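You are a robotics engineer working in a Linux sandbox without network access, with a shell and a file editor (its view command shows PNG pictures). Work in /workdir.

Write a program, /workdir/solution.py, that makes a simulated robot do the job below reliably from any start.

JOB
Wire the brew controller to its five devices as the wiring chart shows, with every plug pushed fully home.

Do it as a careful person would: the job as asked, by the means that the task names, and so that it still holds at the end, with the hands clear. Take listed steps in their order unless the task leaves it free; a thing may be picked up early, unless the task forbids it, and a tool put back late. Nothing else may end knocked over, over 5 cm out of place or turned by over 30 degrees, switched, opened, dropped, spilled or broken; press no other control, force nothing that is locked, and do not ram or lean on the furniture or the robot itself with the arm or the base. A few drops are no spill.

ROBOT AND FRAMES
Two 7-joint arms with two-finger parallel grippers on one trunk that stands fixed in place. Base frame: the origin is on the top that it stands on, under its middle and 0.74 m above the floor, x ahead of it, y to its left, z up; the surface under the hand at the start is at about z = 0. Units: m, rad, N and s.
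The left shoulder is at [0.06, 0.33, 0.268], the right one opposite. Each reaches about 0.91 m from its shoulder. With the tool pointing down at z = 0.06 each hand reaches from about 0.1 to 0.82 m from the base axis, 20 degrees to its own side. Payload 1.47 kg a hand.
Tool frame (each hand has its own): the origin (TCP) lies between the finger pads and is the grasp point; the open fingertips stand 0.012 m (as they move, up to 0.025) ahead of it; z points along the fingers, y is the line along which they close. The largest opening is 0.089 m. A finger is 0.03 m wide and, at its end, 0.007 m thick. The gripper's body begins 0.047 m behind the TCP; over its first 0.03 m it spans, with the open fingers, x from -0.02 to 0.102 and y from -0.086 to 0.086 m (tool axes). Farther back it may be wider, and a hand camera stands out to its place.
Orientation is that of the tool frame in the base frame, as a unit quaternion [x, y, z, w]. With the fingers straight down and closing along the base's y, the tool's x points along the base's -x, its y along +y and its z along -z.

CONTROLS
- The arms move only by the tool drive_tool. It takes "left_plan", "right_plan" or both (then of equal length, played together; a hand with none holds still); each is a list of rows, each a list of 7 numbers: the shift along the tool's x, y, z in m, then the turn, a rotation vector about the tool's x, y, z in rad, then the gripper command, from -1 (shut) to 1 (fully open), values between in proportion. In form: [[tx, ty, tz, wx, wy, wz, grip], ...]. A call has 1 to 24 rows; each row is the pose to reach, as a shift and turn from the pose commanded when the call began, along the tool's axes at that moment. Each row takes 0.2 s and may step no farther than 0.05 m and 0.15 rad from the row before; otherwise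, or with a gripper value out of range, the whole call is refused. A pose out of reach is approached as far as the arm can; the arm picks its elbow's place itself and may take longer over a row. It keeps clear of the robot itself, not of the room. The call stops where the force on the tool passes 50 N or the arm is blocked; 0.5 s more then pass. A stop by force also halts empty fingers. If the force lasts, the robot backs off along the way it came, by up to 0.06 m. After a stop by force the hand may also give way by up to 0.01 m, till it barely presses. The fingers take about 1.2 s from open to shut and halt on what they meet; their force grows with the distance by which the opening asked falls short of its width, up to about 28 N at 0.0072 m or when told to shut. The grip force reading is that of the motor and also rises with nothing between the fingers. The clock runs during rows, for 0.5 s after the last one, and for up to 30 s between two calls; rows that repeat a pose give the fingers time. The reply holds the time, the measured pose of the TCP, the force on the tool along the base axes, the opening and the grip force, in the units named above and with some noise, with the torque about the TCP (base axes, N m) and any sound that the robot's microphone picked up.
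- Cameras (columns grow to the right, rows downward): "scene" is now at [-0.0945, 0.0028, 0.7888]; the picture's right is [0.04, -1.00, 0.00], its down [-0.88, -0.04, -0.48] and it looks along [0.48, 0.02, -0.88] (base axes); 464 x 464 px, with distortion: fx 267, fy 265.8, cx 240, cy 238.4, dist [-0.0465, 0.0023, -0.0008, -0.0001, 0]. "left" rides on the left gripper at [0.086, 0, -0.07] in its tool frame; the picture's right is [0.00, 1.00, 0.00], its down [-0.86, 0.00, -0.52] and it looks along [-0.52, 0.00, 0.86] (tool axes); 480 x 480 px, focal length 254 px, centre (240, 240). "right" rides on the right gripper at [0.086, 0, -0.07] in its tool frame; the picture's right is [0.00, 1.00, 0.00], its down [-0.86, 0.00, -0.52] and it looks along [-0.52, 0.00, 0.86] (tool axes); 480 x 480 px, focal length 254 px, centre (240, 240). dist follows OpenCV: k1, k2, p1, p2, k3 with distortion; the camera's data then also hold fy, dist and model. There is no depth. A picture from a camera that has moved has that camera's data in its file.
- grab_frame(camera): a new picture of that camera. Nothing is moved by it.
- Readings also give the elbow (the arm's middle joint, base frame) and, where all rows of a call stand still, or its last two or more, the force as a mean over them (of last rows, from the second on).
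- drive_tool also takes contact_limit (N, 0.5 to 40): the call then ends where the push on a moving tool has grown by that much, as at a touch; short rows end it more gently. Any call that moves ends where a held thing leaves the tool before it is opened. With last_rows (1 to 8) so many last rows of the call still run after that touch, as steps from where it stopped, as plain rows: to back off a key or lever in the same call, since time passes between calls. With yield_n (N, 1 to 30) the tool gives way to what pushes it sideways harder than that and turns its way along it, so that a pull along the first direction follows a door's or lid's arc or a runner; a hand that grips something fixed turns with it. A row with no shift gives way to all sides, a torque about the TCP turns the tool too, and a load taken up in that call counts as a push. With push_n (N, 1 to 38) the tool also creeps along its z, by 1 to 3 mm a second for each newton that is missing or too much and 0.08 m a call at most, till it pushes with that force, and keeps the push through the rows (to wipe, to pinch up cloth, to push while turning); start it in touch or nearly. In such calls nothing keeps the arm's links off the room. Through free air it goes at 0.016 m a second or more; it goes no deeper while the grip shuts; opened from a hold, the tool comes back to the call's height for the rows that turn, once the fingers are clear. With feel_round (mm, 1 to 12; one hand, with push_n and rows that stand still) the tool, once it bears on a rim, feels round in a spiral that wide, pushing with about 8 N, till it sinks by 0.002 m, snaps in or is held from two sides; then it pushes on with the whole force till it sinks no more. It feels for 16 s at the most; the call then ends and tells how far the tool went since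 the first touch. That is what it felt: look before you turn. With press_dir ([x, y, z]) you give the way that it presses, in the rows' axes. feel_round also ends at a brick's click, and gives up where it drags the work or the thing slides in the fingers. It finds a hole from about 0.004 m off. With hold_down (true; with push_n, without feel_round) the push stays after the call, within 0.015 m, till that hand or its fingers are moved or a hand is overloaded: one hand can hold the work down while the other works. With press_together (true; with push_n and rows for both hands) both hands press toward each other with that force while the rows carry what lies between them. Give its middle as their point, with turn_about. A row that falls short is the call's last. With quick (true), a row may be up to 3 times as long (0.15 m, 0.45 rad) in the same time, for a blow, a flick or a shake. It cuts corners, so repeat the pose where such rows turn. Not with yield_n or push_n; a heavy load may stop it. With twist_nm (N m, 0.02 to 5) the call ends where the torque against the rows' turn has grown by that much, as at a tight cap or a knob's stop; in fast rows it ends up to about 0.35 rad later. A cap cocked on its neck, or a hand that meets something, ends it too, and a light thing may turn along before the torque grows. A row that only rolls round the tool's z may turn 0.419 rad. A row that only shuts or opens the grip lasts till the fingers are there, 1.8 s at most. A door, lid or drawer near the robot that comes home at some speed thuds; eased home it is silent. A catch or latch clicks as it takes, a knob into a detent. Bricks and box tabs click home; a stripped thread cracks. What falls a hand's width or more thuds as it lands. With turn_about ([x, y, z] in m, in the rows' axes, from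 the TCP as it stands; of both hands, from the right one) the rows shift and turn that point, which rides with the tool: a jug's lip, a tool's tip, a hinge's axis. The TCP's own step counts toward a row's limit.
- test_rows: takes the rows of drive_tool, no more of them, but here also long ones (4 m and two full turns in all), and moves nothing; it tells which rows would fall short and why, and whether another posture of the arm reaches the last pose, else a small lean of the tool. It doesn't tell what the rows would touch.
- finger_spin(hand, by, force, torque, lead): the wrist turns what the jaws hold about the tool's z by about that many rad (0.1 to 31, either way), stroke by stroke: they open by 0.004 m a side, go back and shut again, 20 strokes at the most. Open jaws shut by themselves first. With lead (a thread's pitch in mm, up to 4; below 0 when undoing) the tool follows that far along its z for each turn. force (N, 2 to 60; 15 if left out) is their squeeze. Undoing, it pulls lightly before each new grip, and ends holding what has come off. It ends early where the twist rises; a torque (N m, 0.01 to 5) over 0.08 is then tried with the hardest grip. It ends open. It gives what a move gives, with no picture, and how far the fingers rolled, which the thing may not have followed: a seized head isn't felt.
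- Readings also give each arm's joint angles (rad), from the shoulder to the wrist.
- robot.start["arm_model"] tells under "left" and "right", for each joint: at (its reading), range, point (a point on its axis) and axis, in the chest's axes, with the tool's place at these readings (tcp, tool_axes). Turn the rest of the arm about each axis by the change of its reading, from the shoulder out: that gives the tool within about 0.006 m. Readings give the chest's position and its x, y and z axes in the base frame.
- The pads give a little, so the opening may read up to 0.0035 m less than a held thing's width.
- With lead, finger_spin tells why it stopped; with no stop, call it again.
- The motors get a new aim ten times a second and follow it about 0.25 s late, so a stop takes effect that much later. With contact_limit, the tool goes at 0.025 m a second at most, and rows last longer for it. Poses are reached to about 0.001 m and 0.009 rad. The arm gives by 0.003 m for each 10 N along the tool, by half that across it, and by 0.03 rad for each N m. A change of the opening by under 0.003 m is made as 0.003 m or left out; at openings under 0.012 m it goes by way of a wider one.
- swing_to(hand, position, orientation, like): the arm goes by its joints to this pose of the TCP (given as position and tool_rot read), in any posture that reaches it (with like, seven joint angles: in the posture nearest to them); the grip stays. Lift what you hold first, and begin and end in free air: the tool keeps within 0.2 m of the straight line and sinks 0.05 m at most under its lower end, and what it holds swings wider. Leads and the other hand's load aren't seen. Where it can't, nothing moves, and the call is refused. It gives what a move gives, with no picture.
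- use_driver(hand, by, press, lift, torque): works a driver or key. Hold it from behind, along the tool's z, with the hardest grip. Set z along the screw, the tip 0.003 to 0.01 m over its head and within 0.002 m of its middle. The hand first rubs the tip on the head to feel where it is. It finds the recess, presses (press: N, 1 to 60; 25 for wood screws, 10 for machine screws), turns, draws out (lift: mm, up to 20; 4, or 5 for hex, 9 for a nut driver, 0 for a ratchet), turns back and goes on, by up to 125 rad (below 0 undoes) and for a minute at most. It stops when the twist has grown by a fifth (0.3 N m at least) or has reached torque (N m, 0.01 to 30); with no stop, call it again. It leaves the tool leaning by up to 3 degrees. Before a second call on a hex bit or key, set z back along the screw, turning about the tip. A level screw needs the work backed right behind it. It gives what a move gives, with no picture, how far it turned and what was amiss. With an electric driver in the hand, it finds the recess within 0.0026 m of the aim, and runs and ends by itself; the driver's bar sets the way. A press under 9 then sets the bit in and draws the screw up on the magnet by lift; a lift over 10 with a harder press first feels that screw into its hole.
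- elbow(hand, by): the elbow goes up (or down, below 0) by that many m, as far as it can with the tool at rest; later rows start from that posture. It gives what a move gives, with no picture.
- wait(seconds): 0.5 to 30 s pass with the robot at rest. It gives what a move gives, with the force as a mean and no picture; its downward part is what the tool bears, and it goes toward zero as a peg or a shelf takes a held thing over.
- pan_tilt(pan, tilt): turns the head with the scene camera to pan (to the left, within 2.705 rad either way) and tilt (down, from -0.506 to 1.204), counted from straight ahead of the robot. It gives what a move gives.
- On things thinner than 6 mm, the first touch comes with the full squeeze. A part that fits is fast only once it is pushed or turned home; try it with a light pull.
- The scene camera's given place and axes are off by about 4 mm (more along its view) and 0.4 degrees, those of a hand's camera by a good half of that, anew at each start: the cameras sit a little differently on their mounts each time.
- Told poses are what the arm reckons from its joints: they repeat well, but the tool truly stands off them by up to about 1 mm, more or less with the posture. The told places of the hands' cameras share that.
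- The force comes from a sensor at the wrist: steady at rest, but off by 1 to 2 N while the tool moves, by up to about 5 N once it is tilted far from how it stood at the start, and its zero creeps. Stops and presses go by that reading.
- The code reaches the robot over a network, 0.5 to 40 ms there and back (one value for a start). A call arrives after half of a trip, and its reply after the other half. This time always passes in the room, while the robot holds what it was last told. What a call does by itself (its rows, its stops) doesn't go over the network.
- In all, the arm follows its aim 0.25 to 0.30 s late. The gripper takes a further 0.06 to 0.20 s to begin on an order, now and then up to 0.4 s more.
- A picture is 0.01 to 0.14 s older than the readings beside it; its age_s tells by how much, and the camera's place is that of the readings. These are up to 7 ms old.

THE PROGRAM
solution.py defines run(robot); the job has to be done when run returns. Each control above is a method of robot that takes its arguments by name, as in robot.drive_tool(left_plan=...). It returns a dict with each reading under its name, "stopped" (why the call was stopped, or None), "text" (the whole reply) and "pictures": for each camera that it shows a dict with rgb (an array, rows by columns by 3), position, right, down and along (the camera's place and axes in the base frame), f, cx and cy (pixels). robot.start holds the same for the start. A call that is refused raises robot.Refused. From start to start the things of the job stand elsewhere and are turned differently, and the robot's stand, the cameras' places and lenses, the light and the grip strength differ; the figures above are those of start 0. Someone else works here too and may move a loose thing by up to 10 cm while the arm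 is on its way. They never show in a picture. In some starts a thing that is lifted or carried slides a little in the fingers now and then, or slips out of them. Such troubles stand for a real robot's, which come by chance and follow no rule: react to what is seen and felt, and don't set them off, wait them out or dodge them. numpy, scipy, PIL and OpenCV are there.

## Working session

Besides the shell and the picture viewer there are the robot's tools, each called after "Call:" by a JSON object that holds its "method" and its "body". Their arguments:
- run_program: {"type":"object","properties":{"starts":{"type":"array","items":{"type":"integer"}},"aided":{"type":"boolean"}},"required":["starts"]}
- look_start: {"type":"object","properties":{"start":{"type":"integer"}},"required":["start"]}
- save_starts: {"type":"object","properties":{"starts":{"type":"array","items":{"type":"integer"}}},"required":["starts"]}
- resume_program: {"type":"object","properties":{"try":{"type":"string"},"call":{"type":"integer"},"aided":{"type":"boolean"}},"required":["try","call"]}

Start 0 reads:
clock: 0.0
left_position: [0.4275, 0.1764, 0.2849]
left_tool_rot: [0.0, 1.0, 0.0, 0.0]
left_ft_force: [0.0, 0.0, 0.0]
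left_torque: [0.0, 0.0, 0.0]
left_finger_gap: 0.0889
left_gripper_force: 0.1
left_joint angles: [1.346, -0.412, -0.808, 2.143, -0.304, 1.304, -2.478]
left_elbow: [0.078, 0.4199, 0.5512]
right_position: [0.3592, -0.1564, 0.3328]
right_tool_rot: [-0.001, 1.0, -0.001, 0.0]
right_ft_force: [0.0, 0.0, 0.0]
right_torque: [0.0, 0.0, 0.0]
right_finger_gap: 0.0889
right_gripper_force: 0.1
right_joint angles: [1.044, -0.497, -0.396, 2.168, -0.188, 1.442, -2.426]
right_elbow: [0.0289, -0.424, 0.549]
chest position: [-0.0001, 0.0, 0.268]
chest axes: [[1.0, 0.0004, 0.0], [-0.0004, 1.0, 0.0], [0.0, 0.0, 1.0]]
head pan, tilt: [0.044, 1.072]
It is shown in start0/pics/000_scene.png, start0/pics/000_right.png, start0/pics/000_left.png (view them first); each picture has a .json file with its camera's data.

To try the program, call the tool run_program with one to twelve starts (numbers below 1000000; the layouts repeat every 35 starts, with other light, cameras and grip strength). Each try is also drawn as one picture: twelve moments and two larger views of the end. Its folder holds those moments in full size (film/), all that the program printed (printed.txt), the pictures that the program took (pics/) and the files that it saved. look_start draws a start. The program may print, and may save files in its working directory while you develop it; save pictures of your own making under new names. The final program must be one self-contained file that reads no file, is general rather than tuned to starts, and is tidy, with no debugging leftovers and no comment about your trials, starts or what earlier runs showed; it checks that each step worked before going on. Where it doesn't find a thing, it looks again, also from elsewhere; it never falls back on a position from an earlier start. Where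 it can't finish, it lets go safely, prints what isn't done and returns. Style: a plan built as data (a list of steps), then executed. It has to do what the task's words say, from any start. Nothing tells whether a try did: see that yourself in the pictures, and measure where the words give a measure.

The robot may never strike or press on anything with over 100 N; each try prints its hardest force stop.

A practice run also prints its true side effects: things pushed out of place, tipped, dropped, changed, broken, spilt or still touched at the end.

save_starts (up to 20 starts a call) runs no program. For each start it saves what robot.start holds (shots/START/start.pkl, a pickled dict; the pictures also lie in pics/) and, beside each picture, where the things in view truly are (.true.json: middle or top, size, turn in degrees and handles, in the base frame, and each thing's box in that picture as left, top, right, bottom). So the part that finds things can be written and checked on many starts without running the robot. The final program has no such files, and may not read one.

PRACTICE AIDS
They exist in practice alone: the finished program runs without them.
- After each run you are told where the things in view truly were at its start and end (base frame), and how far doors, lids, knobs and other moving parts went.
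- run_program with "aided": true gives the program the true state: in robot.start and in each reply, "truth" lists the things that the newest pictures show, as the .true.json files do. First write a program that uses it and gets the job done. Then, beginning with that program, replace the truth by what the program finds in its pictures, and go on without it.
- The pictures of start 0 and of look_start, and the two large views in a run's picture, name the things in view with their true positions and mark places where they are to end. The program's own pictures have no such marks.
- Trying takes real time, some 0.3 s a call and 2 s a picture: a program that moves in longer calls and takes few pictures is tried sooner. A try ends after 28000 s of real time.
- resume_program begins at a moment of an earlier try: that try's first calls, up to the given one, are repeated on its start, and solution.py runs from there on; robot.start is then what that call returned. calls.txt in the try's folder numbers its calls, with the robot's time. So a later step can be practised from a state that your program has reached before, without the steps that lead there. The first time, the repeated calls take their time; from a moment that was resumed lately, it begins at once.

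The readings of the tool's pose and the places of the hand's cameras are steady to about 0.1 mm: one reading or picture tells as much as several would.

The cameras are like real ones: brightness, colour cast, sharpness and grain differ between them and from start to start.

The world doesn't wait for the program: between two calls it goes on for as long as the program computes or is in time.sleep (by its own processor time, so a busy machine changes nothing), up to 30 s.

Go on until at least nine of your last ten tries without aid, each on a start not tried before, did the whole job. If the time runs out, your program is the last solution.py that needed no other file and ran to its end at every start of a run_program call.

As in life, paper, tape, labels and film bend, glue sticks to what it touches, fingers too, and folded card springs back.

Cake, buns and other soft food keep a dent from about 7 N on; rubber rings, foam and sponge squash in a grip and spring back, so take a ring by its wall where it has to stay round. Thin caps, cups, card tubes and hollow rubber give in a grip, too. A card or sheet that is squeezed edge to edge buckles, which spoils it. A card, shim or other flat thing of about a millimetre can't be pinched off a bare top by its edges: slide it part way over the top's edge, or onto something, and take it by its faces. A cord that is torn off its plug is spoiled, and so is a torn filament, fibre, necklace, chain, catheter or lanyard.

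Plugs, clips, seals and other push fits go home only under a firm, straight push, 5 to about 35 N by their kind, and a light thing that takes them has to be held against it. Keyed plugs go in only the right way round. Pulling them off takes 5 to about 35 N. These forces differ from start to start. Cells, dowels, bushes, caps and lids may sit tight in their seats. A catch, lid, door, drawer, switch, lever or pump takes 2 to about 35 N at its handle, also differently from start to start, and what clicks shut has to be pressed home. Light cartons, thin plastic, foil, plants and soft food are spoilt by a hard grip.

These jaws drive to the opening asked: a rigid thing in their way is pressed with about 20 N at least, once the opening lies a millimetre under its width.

```bash
cd /workdir; ls -laR . | head -50; cat start0/pics/*.json; nproc; free -g; python3 -c "import cv2, numpy, scipy; print(cv2.__version__, numpy.__version__, scipy.__version__)"
```

```text
.:
total 16
drwxr-xr-x  4 agent agent 4096 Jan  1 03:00 .
drwxr-xr-x 22 root  root  4096 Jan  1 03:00 ..
drwxr-xr-x  2 agent agent 4096 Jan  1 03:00 pics
drwxr-xr-x  3 agent agent 4096 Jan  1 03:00 start0

./pics:
total 8
drwxr-xr-x 2 agent agent 4096 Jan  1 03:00 .
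drwxr-xr-x 4 agent agent 4096 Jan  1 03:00 ..

./start0:
total 12
drwxr-xr-x 3 agent agent 4096 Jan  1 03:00 .
drwxr-xr-x 4 agent agent 4096 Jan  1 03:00 ..
drwxr-xr-x 2 agent agent 4096 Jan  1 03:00 pics

./start0/pics:
total 1020
drwxr-xr-x 2 agent agent   4096 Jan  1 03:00 .
drwxr-xr-x 3 agent agent   4096 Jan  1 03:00 ..
-rw-r--r-- 1 agent agent    195 Jan  1  1970 000_left.json
-rw-r--r-- 1 agent agent 350584 Jan  1  1970 000_left.png
-rw-r--r-- 1 agent agent    197 Jan  1  1970 000_right.json
-rw-r--r-- 1 agent agent 335471 Jan  1  1970 000_right.png
-rw-r--r-- 1 agent agent    277 Jan  1  1970 000_scene.json
-rw-r--r-- 1 agent agent 332555 Jan  1  1970 000_scene.png
{"position": [0.3421, 0.1763, 0.3556], "right": [0.0008, 1.0, -0.001], "down": [0.8569, -0.0002, 0.5154], "along": [0.5154, -0.0012, -0.8569], "f": 253.5, "cx": 240.0, "cy": 240.0, "age_s": 0.04}{"position": [0.2731, -0.1557, 0.402], "right": [-0.0003, 1.0, -0.0019], "down": [0.8565, 0.0013, 0.5161], "along": [0.5162, -0.0015, -0.8565], "f": 253.5, "cx": 240.0, "cy": 240.0, "age_s": 0.047}{"position": [-0.0945, 0.0028, 0.7888], "right": [0.0444, -0.999, 0.0], "down": [-0.8774, -0.039, -0.4782], "along": [0.4778, 0.0212, -0.8782], "f": 267.0, "cx": 240.0, "cy": 238.4, "fy": 265.8, "dist": [-0.0465, 0.0023, -0.0008, -0.0001, 0], "model": "radial", "age_s": 0.044}2
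               total        used        free      shared  buff/cache   available
Mem:               3           0           3           0           0           3
Swap:              0           0           0
4.12.0 2.3.5 1.16.1
```

View /workdir/start0/pics/000_scene.png

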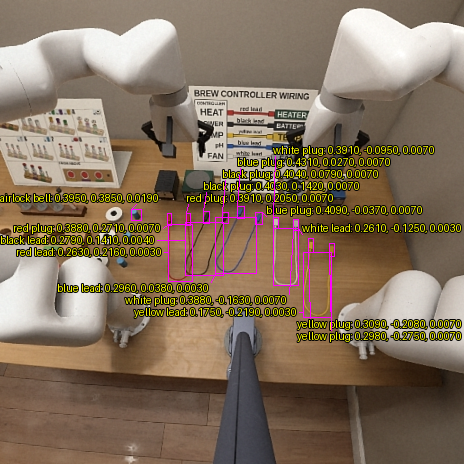

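View /workdir/start0/pics/000_left.png

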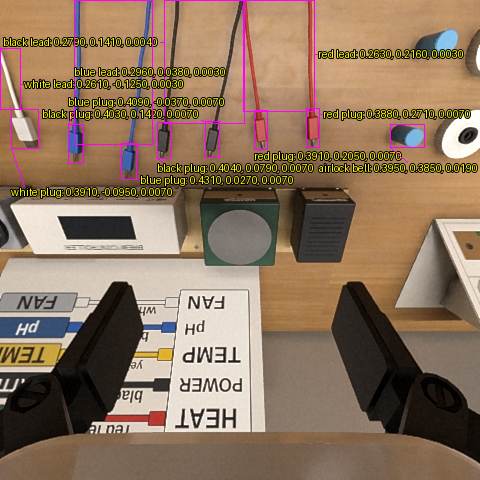

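View /workdir/start0/pics/000_right.png

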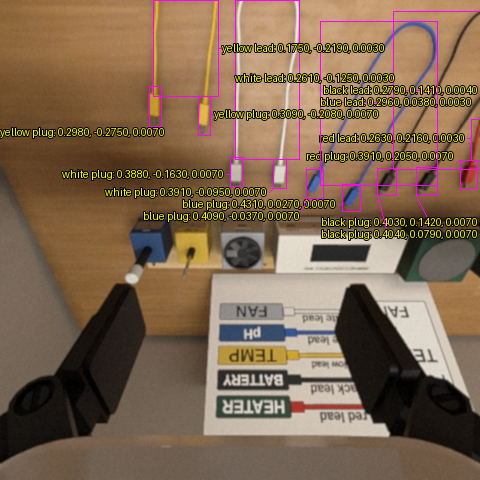

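Call:
{"method": "save_starts", "body": {"starts": [0,1,2,3,4,5,6,7,8,9,10,11,12,13,14,15,16,17,18,19]}}

```text
shots/0: start.pkl, pics/000_scene.true.json, pics/000_right.true.json, pics/000_left.true.json
shots/1: start.pkl, pics/000_scene.true.json, pics/000_right.true.json, pics/000_left.true.json
shots/2: start.pkl, pics/000_scene.true.json, pics/000_right.true.json, pics/000_left.true.json
shots/3: start.pkl, pics/000_scene.true.json, pics/000_right.true.json, pics/000_left.true.json
shots/4: start.pkl, pics/000_scene.true.json, pics/000_right.true.json, pics/000_left.true.json
shots/5: start.pkl, pics/000_scene.true.json, pics/000_right.true.json, pics/000_left.true.json
shots/6: start.pkl, pics/000_scene.true.json, pics/000_right.true.json, pics/000_left.true.json
shots/7: start.pkl, pics/000_scene.true.json, pics/000_right.true.json, pics/000_left.true.json
shots/8: start.pkl, pics/000_scene.true.json, pics/000_right.true.json, pics/000_left.true.json
shots/9: start.pkl, pics/000_scene.true.json, pics/000_right.true.json, pics/000_left.true.json
shots/10: start.pkl, pics/000_scene.true.json, pics/000_right.true.json, pics/000_left.true.json
shots/11: start.pkl, pics/000_scene.true.json, pics/000_right.true.json, pics/000_left.true.json
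shots/12: start.pkl, pics/000_scene.true.json, pics/000_right.true.json, pics/000_left.true.json
shots/13: start.pkl, pics/000_scene.true.json, pics/000_right.true.json, pics/000_left.true.json
shots/14: start.pkl, pics/000_scene.true.json, pics/000_right.true.json, pics/000_left.true.json
shots/15: start.pkl, pics/000_scene.true.json, pics/000_right.true.json, pics/000_left.true.json
shots/16: start.pkl, pics/000_scene.true.json, pics/000_right.true.json, pics/000_left.true.json
shots/17: start.pkl, pics/000_scene.true.json, pics/000_right.true.json, pics/000_left.true.json
shots/18: start.pkl, pics/000_scene.true.json, pics/000_right.true.json, pics/000_left.true.json
shots/19: start.pkl, pics/000_scene.true.json, pics/000_right.true.json, pics/000_left.true.json
```

```bash
cd /workdir; ls -la shots/0 shots/0/pics; python3 -c "
import pickle,json
s=pickle.load(open('shots/0/start.pkl','rb'))
for k,v in s.items():
    if k=='pictures':
        for c,p in v.items(): print(c,{a:(b if a!='rgb' else b.shape) for a,b in p.items()})
    else: print(k,v)
"; for c in scene left right; do echo $c; python3 -c "
import json
d=json.load(open('shots/0/pics/000_$c.true.json'))
if isinstance(d,dict):
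    for k,v in d.items():
        if isinstance(v,list):
            print(k)
            for x in v: print('  ',x)
        else: print(k,v)
else:
    for x in d: print(x)
"; done
```

```text
shots/0:
total 2000
drwxr-xr-x  3 agent agent    4096 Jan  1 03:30 .
drwxr-xr-x 22 agent agent    4096 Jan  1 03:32 ..
drwxr-xr-x  2 agent agent    4096 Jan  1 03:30 pics
-rw-r--r--  1 agent agent 2033150 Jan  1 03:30 start.pkl

shots/0/pics:
total 1012
drwxr-xr-x 2 agent agent   4096 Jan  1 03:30 .
drwxr-xr-x 3 agent agent   4096 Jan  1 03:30 ..
-rw-r--r-- 1 agent agent    195 Jan  1  1970 000_left.json
-rw-r--r-- 1 agent agent 349290 Jan  1  1970 000_left.png
-rw-r--r-- 1 agent agent   2821 Jan  1  1970 000_left.true.json
-rw-r--r-- 1 agent agent    197 Jan  1  1970 000_right.json
-rw-r--r-- 1 agent agent 326752 Jan  1  1970 000_right.png
-rw-r--r-- 1 agent agent   2885 Jan  1  1970 000_right.true.json
-rw-r--r-- 1 agent agent    277 Jan  1  1970 000_scene.json
-rw-r--r-- 1 agent agent 322263 Jan  1  1970 000_scene.png
-rw-r--r-- 1 agent agent   2952 Jan  1  1970 000_scene.true.json
stopped None
text clock: 0.0
left_position: [0.4275, 0.1764, 0.2849]
left_tool_rot: [0.0, 1.0, 0.0, 0.0]
left_ft_force: [0.0, 0.0, 0.0]
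left_torque: [0.0, 0.0, 0.0]
left_finger_gap: 0.0889
left_gripper_force: 0.1
left_joint angles: [1.346, -0.412, -0.808, 2.143, -0.304, 1.304, -2.478]
left_elbow: [0.078, 0.4199, 0.5512]
right_position: [0.3592, -0.1564, 0.3328]
right_tool_rot: [-0.001, 1.0, -0.001, 0.0]
right_ft_force: [0.0, 0.0, 0.0]
right_torque: [0.0, 0.0, 0.0]
right_finger_gap: 0.0889
right_gripper_force: 0.1
right_joint angles: [1.044, -0.497, -0.396, 2.168, -0.188, 1.442, -2.426]
right_elbow: [0.0289, -0.424, 0.549]
chest position: [-0.0001, 0.0, 0.268]
chest axes: [[1.0, 0.0004, 0.0], [-0.0004, 1.0, 0.0], [0.0, 0.0, 1.0]]
head pan, tilt: [0.044, 1.072]
clock 0.0
left_position [0.4275, 0.1764, 0.2849]
left_tool_rot [0.0, 1.0, 0.0, 0.0]
left_ft_force [0.0, 0.0, 0.0]
left_torque [0.0, 0.0, 0.0]
left_finger_gap 0.0889
left_gripper_force 0.1
left_joint angles [1.346, -0.412, -0.808, 2.143, -0.304, 1.304, -2.478]
left_elbow [0.078, 0.4199, 0.5512]
right_position [0.3592, -0.1564, 0.3328]
right_tool_rot [-0.001, 1.0, -0.001, 0.0]
right_ft_force [0.0, 0.0, 0.0]
right_torque [0.0, 0.0, 0.0]
right_finger_gap 0.0889
right_gripper_force 0.1
right_joint angles [1.044, -0.497, -0.396, 2.168, -0.188, 1.442, -2.426]
right_elbow [0.0289, -0.424, 0.549]
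chest position [-0.0001, 0.0, 0.268]
chest axes [[1.0, 0.0004, 0.0], [-0.0004, 1.0, 0.0], [0.0, 0.0, 1.0]]
head pan, tilt [0.044, 1.072]
scene {'position': array([-0.0945,  0.0028,  0.7888]), 'right': array([ 0.0444, -0.999 ,  0.    ]), 'down': array([-0.8774, -0.039 , -0.4782]), 'along': array([ 0.4778,  0.0212, -0.8782]), 'f': 267.0, 'cx': 240.0, 'cy': 238.4, 'fy': 265.8, 'dist': array([-0.0465,  0.0023, -0.0008, -0.0001,  0.    ]), 'model': 'radial', 'age_s': 0.044, 'rgb': (464, 464, 3)}
right {'position': array([ 0.2731, -0.1557,  0.402 ]), 'right': array([-3.0e-04,  1.0e+00, -1.9e-03]), 'down': array([0.8565, 0.0013, 0.5161]), 'along': array([ 0.5162, -0.0015, -0.8565]), 'f': 253.5, 'cx': 240.0, 'cy': 240.0, 'age_s': 0.047, 'rgb': (480, 480, 3)}
left {'position': array([0.3421, 0.1763, 0.3556]), 'right': array([ 8.e-04,  1.e+00, -1.e-03]), 'down': array([ 8.569e-01, -2.000e-04,  5.154e-01]), 'along': array([ 0.5154, -0.0012, -0.8569]), 'f': 253.5, 'cx': 240.0, 'cy': 240.0, 'age_s': 0.04, 'rgb': (480, 480, 3)}
arm_model {'left': {'at': [1.3453, -0.4119, -0.80756, 2.14379, -0.30386, 1.30376, -2.47784], 'range': [[-3.05433, 3.05433], [-2.02458, 2.05949], [-3.05433, 3.05433], [-0.05236, 3.15905], [-3.05433, 3.05433], [-1.65806, 3.10669], [-3.05433, 3.05433]], 'point': [[0.06, 0.33, 0.0], [0.06, 0.33, 0.0], [0.0338, 0.4443, 0.2685], [0.0782, 0.4204, 0.2831], [0.368, 0.223, 0.2638], [0.368, 0.223, 0.2638], [0.4278, 0.1762, 0.1668]], 'axis': [[0.0, 0.0, -1.0], [0.9747, 0.2236, 0.0], [0.0895, -0.3902, -0.9164], [0.5256, 0.8, -0.2893], [-0.7594, 0.5945, 0.2644], [0.6163, 0.7875, -0.0007], [0.0008, 0.0003, 1.0]], 'slides': [False, False, False, False, False, False, False], 'tcp': [0.4277, 0.1761, 0.017], 'tool_axes': [[-1.0, 0.0002, 0.0008], [0.0002, 1.0, -0.0003], [-0.0008,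 -0.0003, -1.0]]}, 'right': {'at': [1.04353, -0.49794, -0.39654, 2.1677, -0.1878, 1.44147, -2.42671], 'range': [[-3.05433, 3.05433], [-2.02458, 2.05949], [-3.05433, 3.05433], [-0.05236, 3.15905], [-3.05433, 3.05433], [-1.65806, 3.10669], [-3.05433, 3.05433]], 'point': [[0.06, -0.33, 0.0], [0.06, -0.33, 0.0], [-0.0104, -0.4509, 0.2575], [0.0285, -0.4244, 0.2806], [0.3017, -0.206, 0.3117], [0.3017, -0.206, 0.3117], [0.3591, -0.1562, 0.2147]], 'axis': [[0.0, 0.0, 1.0], [-0.8642, 0.5031, 0.0], [-0.2403, -0.4127, 0.8786], [-0.6264, 0.7573, 0.1845], [0.7484, 0.6505, -0.1295], [-0.6561, 0.7546, -0.0007], [0.0, -0.0009, -1.0]], 'slides': [False, False, False, False, False, False, False], 'tcp': [0.3591, -0.1563, 0.0649], 'tool_axes': [[-1.0, -0.0008, 0.0], [-0.0008, 1.0, -0.0009], [0.0, -0.0009, -1.0]]}}
scene
time_s 0.0
things
   {'name': 'red lead', 'centre': [0.263, 0.216, 0.003], 'corners': [[0.18, 0.23, 0.003], [0.187, 0.179, 0.006], [0.37, 0.201, 0.007], [0.367, 0.267, 0.007]], 'top_z': 0.007, 'box': [168, 224, 192, 281]}
   {'name': 'red plug', 'centre': [0.388, 0.271, 0.007], 'size': [0.013, 0.013, 0.046], 'yaw': -79.0, 'tilt': 90, 'foot_top_z': [0.0, 0.013], 'box': [167, 213, 171, 225]}
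   {'name': 'red plug', 'centre': [0.391, 0.205, 0.007], 'size': [0.013, 0.013, 0.046], 'yaw': -80.0, 'tilt': 90, 'foot_top_z': [0.0, 0.013], 'box': [186, 213, 190, 225]}
   {'name': 'black lead', 'centre': [0.279, 0.141, 0.004], 'corners': [[0.197, 0.131, 0.002], [0.383, 0.084, 0.007], [0.382, 0.148, 0.007], [0.201, 0.184, 0.003]], 'top_z': 0.007, 'box': [185, 222, 223, 275]}
   {'name': 'black plug', 'centre': [0.403, 0.142, 0.007], 'size': [0.013, 0.013, 0.046], 'yaw': -105.0, 'tilt': 90, 'foot_top_z': [0.0, 0.013], 'box': [203, 211, 209, 223]}
   {'name': 'black plug', 'centre': [0.404, 0.079, 0.007], 'size': [0.013, 0.013, 0.046], 'yaw': -105.0, 'tilt': 90, 'foot_top_z': [0.0, 0.013], 'box': [222, 212, 228, 223]}
   {'name': 'blue lead', 'centre': [0.296, 0.038, 0.003], 'corners': [[0.211, 0.042, 0.002], [0.386, -0.029, 0.007], [0.408, 0.035, 0.007], [0.226, 0.089, 0.002]], 'top_z': 0.007, 'box': [215, 217, 256, 273]}
   {'name': 'blue plug', 'centre': [0.431, 0.027, 0.007], 'size': [0.013, 0.013, 0.05], 'yaw': -109.0, 'tilt': 90, 'foot_top_z': [0.0, 0.013], 'box': [237, 206, 244, 218]}
   {'name': 'blue plug', 'centre': [0.409, -0.037, 0.007], 'size': [0.013, 0.013, 0.05], 'yaw': -109.0, 'tilt': 90, 'foot_top_z': [0.0, 0.013], 'box': [255, 212, 262, 224]}
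   {'name': 'white lead', 'centre': [0.261, -0.125, 0.003], 'corners': [[0.18, -0.151, 0.002], [0.367, -0.162, 0.007], [0.369, -0.094, 0.007], [0.183, -0.094, 0.002]], 'top_z': 0.007, 'box': [273, 228, 298, 285]}
   {'name': 'white plug', 'centre': [0.391, -0.095, 0.007], 'size': [0.017, 0.013, 0.045], 'yaw': -92.0, 'tilt': 90, 'foot_top_z': [0.0, 0.013], 'box': [273, 217, 278, 228]}
   {'name': 'white plug', 'centre': [0.388, -0.163, 0.007], 'size': [0.017, 0.013, 0.045], 'yaw': -92.0, 'tilt': 90, 'foot_top_z': [0.0, 0.013], 'box': [293, 219, 298, 230]}
   {'name': 'yellow lead', 'centre': [0.175, -0.219, 0.003], 'corners': [[0.092, -0.233, 0.002], [0.274, -0.271, 0.007], [0.286, -0.204, 0.007], [0.103, -0.182, 0.002]], 'top_z': 0.007, 'box': [303, 252, 331, 317]}
   {'name': 'yellow plug', 'centre': [0.309, -0.208, 0.007], 'size': [0.013, 0.013, 0.05], 'yaw': -100.0, 'tilt': 90, 'foot_top_z': [0.0, 0.013], 'box': [308, 238, 313, 252]}
   {'name': 'yellow plug', 'centre': [0.298, -0.275, 0.007], 'size': [0.013, 0.013, 0.05], 'yaw': -100.0, 'tilt': 90, 'foot_top_z': [0.0, 0.013], 'box': [329, 243, 334, 256]}
   {'name': 'airlock bell', 'centre': [0.395, 0.385, 0.019], 'size': [0.021, 0.021, 0.037], 'yaw': -90.0, 'tilt': 0, 'foot_top_z': [0.0, 0.037], 'box': [131, 209, 141, 220]}
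left
time_s 0.0
things
   {'name': 'red lead', 'centre': [0.263, 0.216, 0.003], 'corners': [[0.18, 0.23, 0.003], [0.187, 0.179, 0.006], [0.37, 0.201, 0.007], [0.367, 0.267, 0.007]], 'top_z': 0.007, 'box': [243, 0, 314, 111]}
   {'name': 'red plug', 'centre': [0.388, 0.271, 0.007], 'size': [0.013, 0.013, 0.046], 'yaw': -79.0, 'tilt': 90, 'foot_top_z': [0.0, 0.013], 'box': [306, 108, 319, 147]}
   {'name': 'red plug', 'centre': [0.391, 0.205, 0.007], 'size': [0.013, 0.013, 0.046], 'yaw': -80.0, 'tilt': 90, 'foot_top_z': [0.0, 0.013], 'box': [254, 110, 267, 149]}
   {'name': 'black lead', 'centre': [0.279, 0.141, 0.004], 'corners': [[0.197, 0.131, 0.002], [0.383, 0.084, 0.007], [0.382, 0.148, 0.007], [0.201, 0.184, 0.003]], 'top_z': 0.007, 'box': [164, 0, 244, 123]}
   {'name': 'black plug', 'centre': [0.403, 0.142, 0.007], 'size': [0.013, 0.013, 0.046], 'yaw': -105.0, 'tilt': 90, 'foot_top_z': [0.0, 0.013], 'box': [205, 121, 219, 157]}
   {'name': 'black plug', 'centre': [0.404, 0.079, 0.007], 'size': [0.013, 0.013, 0.046], 'yaw': -105.0, 'tilt': 90, 'foot_top_z': [0.0, 0.013], 'box': [157, 122, 170, 158]}
   {'name': 'blue lead', 'centre': [0.296, 0.038, 0.003], 'corners': [[0.211, 0.042, 0.002], [0.386, -0.029, 0.007], [0.408, 0.035, 0.007], [0.226, 0.089, 0.002]], 'top_z': 0.007, 'box': [74, 0, 152, 144]}
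   {'name': 'blue plug', 'centre': [0.431, 0.027, 0.007], 'size': [0.013, 0.013, 0.05], 'yaw': -109.0, 'tilt': 90, 'foot_top_z': [0.0, 0.013], 'box': [121, 143, 136, 179]}
   {'name': 'blue plug', 'centre': [0.409, -0.037, 0.007], 'size': [0.013, 0.013, 0.05], 'yaw': -109.0, 'tilt': 90, 'foot_top_z': [0.0, 0.013], 'box': [68, 124, 83, 163]}
   {'name': 'white lead', 'centre': [0.261, -0.125, 0.003], 'corners': [[0.18, -0.151, 0.002], [0.367, -0.162, 0.007], [0.369, -0.094, 0.007], [0.183, -0.094, 0.002]], 'top_z': 0.007, 'box': [0, 48, 20, 109]}
   {'name': 'white plug', 'centre': [0.391, -0.095, 0.007], 'size': [0.017, 0.013, 0.045], 'yaw': -92.0, 'tilt': 90, 'foot_top_z': [0.0, 0.013], 'box': [11, 109, 38, 148]}
   {'name': 'white plug', 'centre': [0.388, -0.163, 0.007], 'size': [0.017, 0.013, 0.045], 'yaw': -92.0, 'tilt': 90, 'foot_top_z': [0.0, 0.013]}
   {'name': 'yellow lead', 'centre': [0.175, -0.219, 0.003], 'corners': [[0.092, -0.233, 0.002], [0.274, -0.271, 0.007], [0.286, -0.204, 0.007], [0.103, -0.182, 0.002]], 'top_z': 0.007}
   {'name': 'yellow plug', 'centre': [0.309, -0.208, 0.007], 'size': [0.013, 0.013, 0.05], 'yaw': -100.0, 'tilt': 90, 'foot_top_z': [0.0, 0.013]}
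   {'name': 'yellow plug', 'centre': [0.298, -0.275, 0.007], 'size': [0.013, 0.013, 0.05], 'yaw': -100.0, 'tilt': 90, 'foot_top_z': [0.0, 0.013]}
   {'name': 'airlock bell', 'centre': [0.395, 0.385, 0.019], 'size': [0.021, 0.021, 0.037], 'yaw': -90.0, 'tilt': 0, 'foot_top_z': [0.0, 0.037], 'box': [390, 124, 424, 147]}
right
time_s 0.0
things
   {'name': 'red lead', 'centre': [0.263, 0.216, 0.003], 'corners': [[0.18, 0.23, 0.003], [0.187, 0.179, 0.006], [0.37, 0.201, 0.007], [0.367, 0.267, 0.007]], 'top_z': 0.007, 'box': [471, 119, 480, 160]}
   {'name': 'red plug', 'centre': [0.388, 0.271, 0.007], 'size': [0.013, 0.013, 0.046], 'yaw': -79.0, 'tilt': 90, 'foot_top_z': [0.0, 0.013]}
   {'name': 'red plug', 'centre': [0.391, 0.205, 0.007], 'size': [0.013, 0.013, 0.046], 'yaw': -80.0, 'tilt': 90, 'foot_top_z': [0.0, 0.013], 'box': [460, 160, 477, 188]}
   {'name': 'black lead', 'centre': [0.279, 0.141, 0.004], 'corners': [[0.197, 0.131, 0.002], [0.383, 0.084, 0.007], [0.382, 0.148, 0.007], [0.201, 0.184, 0.003]], 'top_z': 0.007, 'box': [393, 11, 480, 169]}
   {'name': 'black plug', 'centre': [0.403, 0.142, 0.007], 'size': [0.013, 0.013, 0.046], 'yaw': -105.0, 'tilt': 90, 'foot_top_z': [0.0, 0.013], 'box': [416, 167, 437, 195]}
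   {'name': 'black plug', 'centre': [0.404, 0.079, 0.007], 'size': [0.013, 0.013, 0.046], 'yaw': -105.0, 'tilt': 90, 'foot_top_z': [0.0, 0.013], 'box': [377, 168, 396, 195]}
   {'name': 'blue lead', 'centre': [0.296, 0.038, 0.003], 'corners': [[0.211, 0.042, 0.002], [0.386, -0.029, 0.007], [0.408, 0.035, 0.007], [0.226, 0.089, 0.002]], 'top_z': 0.007, 'box': [320, 21, 437, 185]}
   {'name': 'blue plug', 'centre': [0.431, 0.027, 0.007], 'size': [0.013, 0.013, 0.05], 'yaw': -109.0, 'tilt': 90, 'foot_top_z': [0.0, 0.013], 'box': [342, 184, 360, 211]}
   {'name': 'blue plug', 'centre': [0.409, -0.037, 0.007], 'size': [0.013, 0.013, 0.05], 'yaw': -109.0, 'tilt': 90, 'foot_top_z': [0.0, 0.013], 'box': [306, 169, 323, 198]}
   {'name': 'white lead', 'centre': [0.261, -0.125, 0.003], 'corners': [[0.18, -0.151, 0.002], [0.367, -0.162, 0.007], [0.369, -0.094, 0.007], [0.183, -0.094, 0.002]], 'top_z': 0.007, 'box': [235, 0, 299, 159]}
   {'name': 'white plug', 'centre': [0.391, -0.095, 0.007], 'size': [0.017, 0.013, 0.045], 'yaw': -92.0, 'tilt': 90, 'foot_top_z': [0.0, 0.013], 'box': [273, 159, 286, 188]}
   {'name': 'white plug', 'centre': [0.388, -0.163, 0.007], 'size': [0.017, 0.013, 0.045], 'yaw': -92.0, 'tilt': 90, 'foot_top_z': [0.0, 0.013], 'box': [230, 157, 242, 186]}
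   {'name': 'yellow lead', 'centre': [0.175, -0.219, 0.003], 'corners': [[0.092, -0.233, 0.002], [0.274, -0.271, 0.007], [0.286, -0.204, 0.007], [0.103, -0.182, 0.002]], 'top_z': 0.007, 'box': [153, 0, 218, 96]}
   {'name': 'yellow plug', 'centre': [0.309, -0.208, 0.007], 'size': [0.013, 0.013, 0.05], 'yaw': -100.0, 'tilt': 90, 'foot_top_z': [0.0, 0.013], 'box': [198, 96, 210, 135]}
   {'name': 'yellow plug', 'centre': [0.298, -0.275, 0.007], 'size': [0.013, 0.013, 0.05], 'yaw': -100.0, 'tilt': 90, 'foot_top_z': [0.0, 0.013], 'box': [149, 86, 161, 126]}
   {'name': 'airlock bell', 'centre': [0.395, 0.385, 0.019], 'size': [0.021, 0.021, 0.037], 'yaw': -90.0, 'tilt': 0, 'foot_top_z': [0.0, 0.037]}
```

```bash
cd /workdir; mkdir -p tmp; cat > mont.py <<'E'
import sys,cv2,numpy as np
def mont(files,out,cols=3,scale=1.0,crop=None,labels=None):
    ims=[]
    for i,f in enumerate(files):
        im=cv2.imread(f) if isinstance(f,str) else f
        if crop: im=im[crop[1]:crop[3],crop[0]:crop[2]]
        im=cv2.resize(im,None,fx=scale,fy=scale,interpolation=cv2.INTER_CUBIC)
        if labels: cv2.putText(im,str(labels[i]),(4,16),cv2.FONT_HERSHEY_SIMPLEX,0.55,(0,255,255),2)
        ims.append(im)
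    h=max(i.shape[0] for i in ims); w=max(i.shape[1] for i in ims)
    rows=(len(ims)+cols-1)//cols
    M=np.zeros((rows*h,cols*w,3),np.uint8)
    for k,i in enumerate(ims):
        M[(k//cols)*h:(k//cols)*h+i.shape[0],(k%cols)*w:(k%cols)*w+i.shape[1]]=i
    cv2.imwrite(out,M)
E
python3 -c "
from mont import *
mont([f'shots/{i}/pics/000_scene.png' for i in range(0,6)],'tmp/a.png',2,2.0,(40,50,440,350),list(range(6)))
mont([f'shots/{i}/pics/000_scene.png' for i in range(6,12)],'tmp/b.png',2,2.0,(40,50,440,350),list(range(6,12)))
"
```

```text
(no output)
```

View /workdir/tmp/a.png

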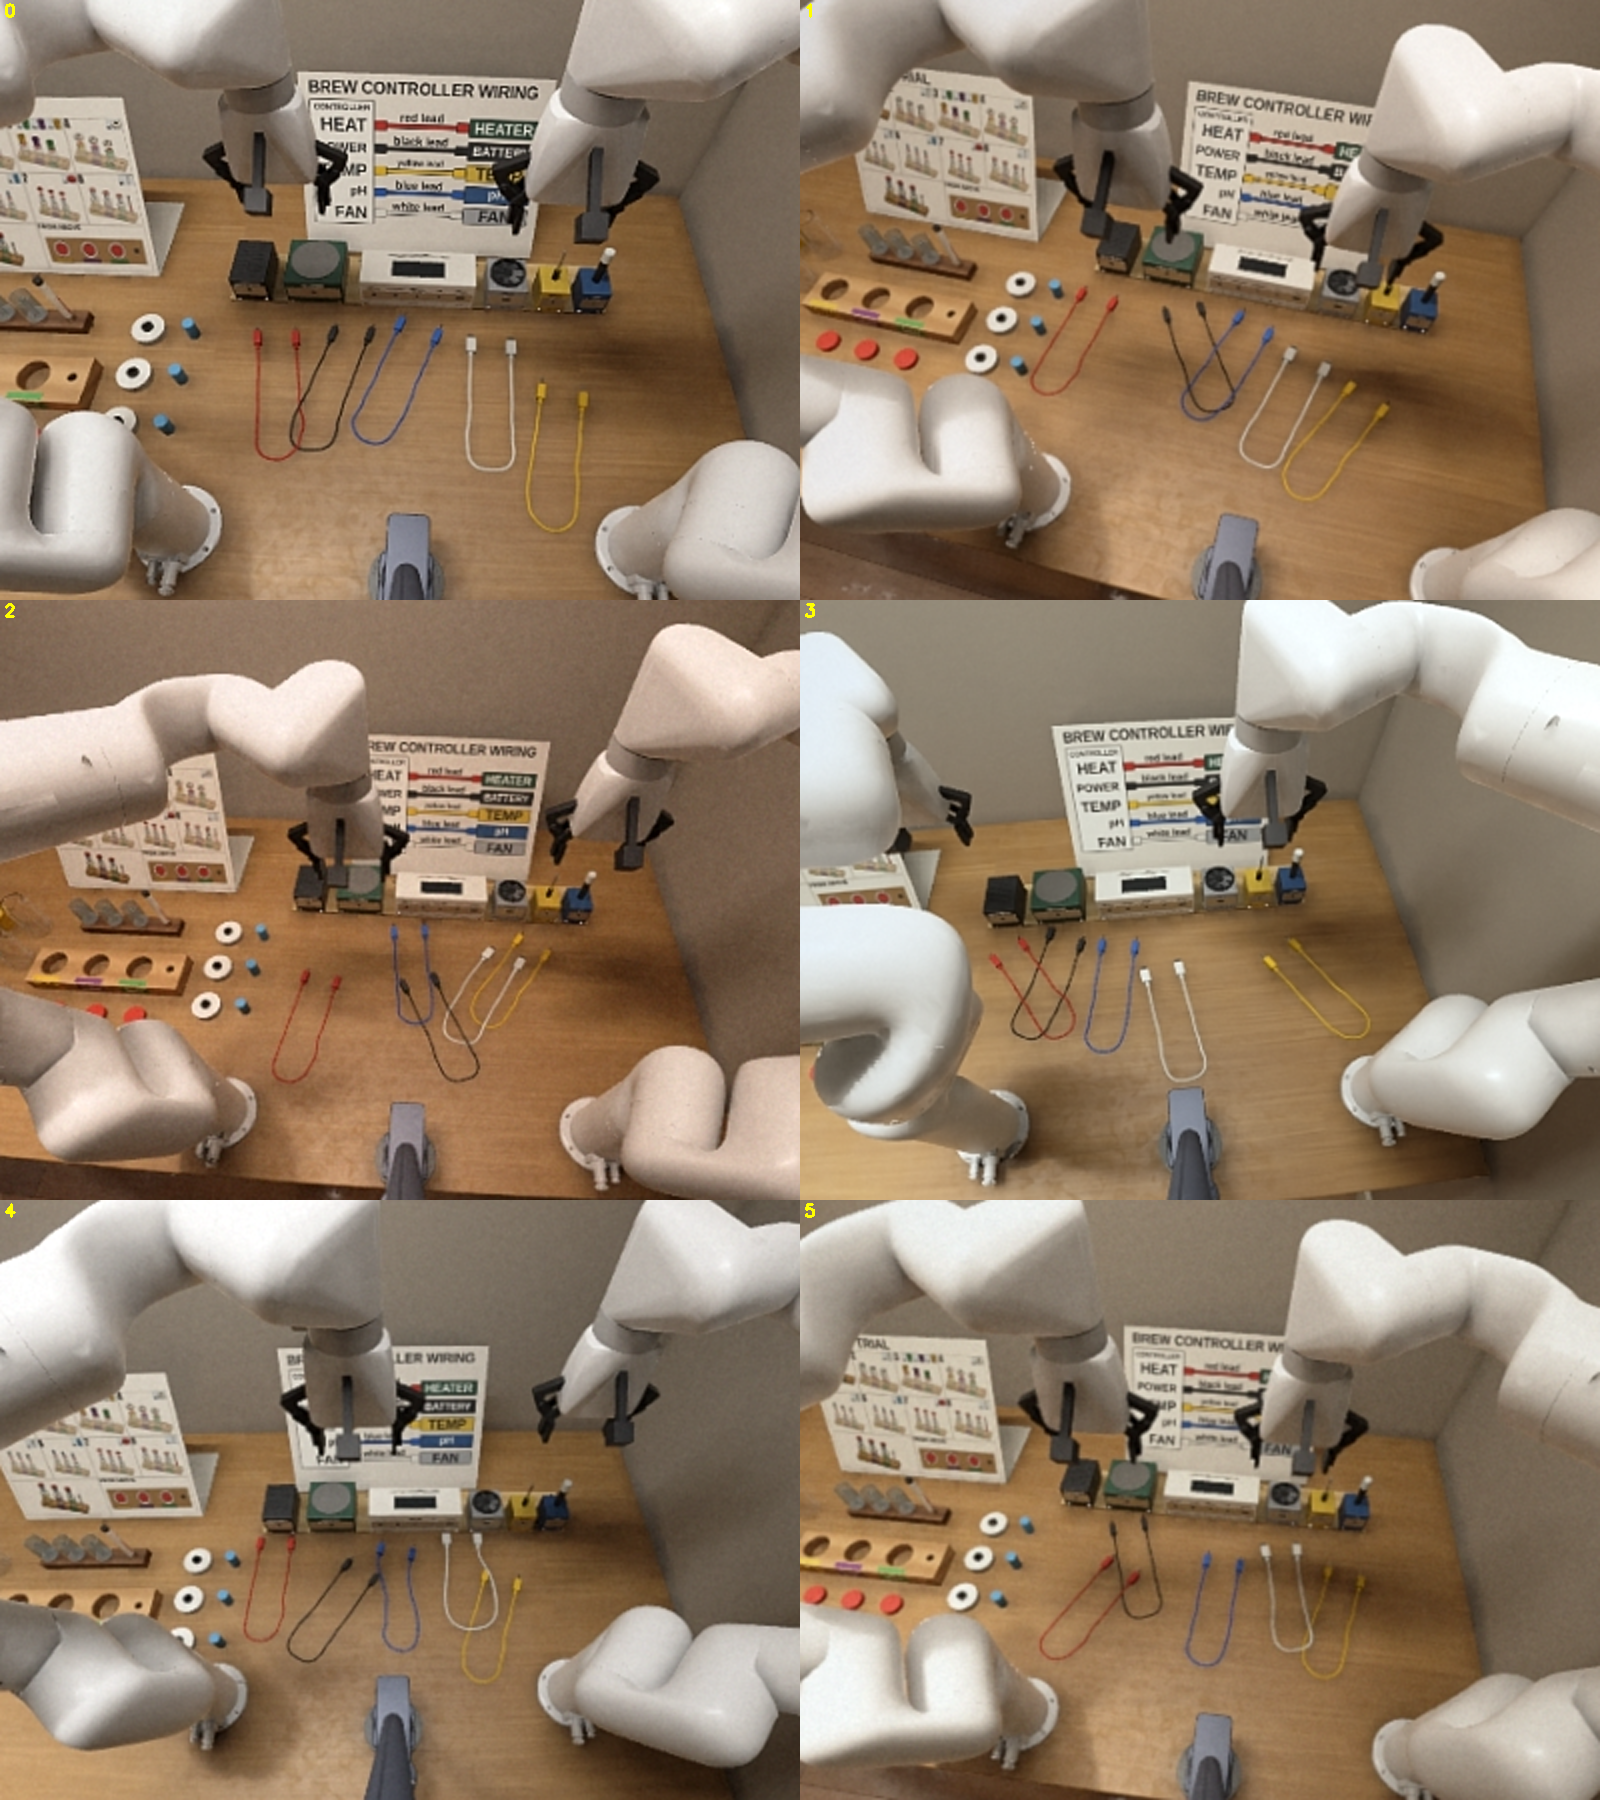

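```bash
cd /workdir; python3 -c "
from mont import *
mont([f'shots/{i}/pics/000_scene.png' for i in range(6,20)],'tmp/b.png',4,1.5,(110,70,400,340),list(range(6,20)))
"
```

```text
(no output)
```

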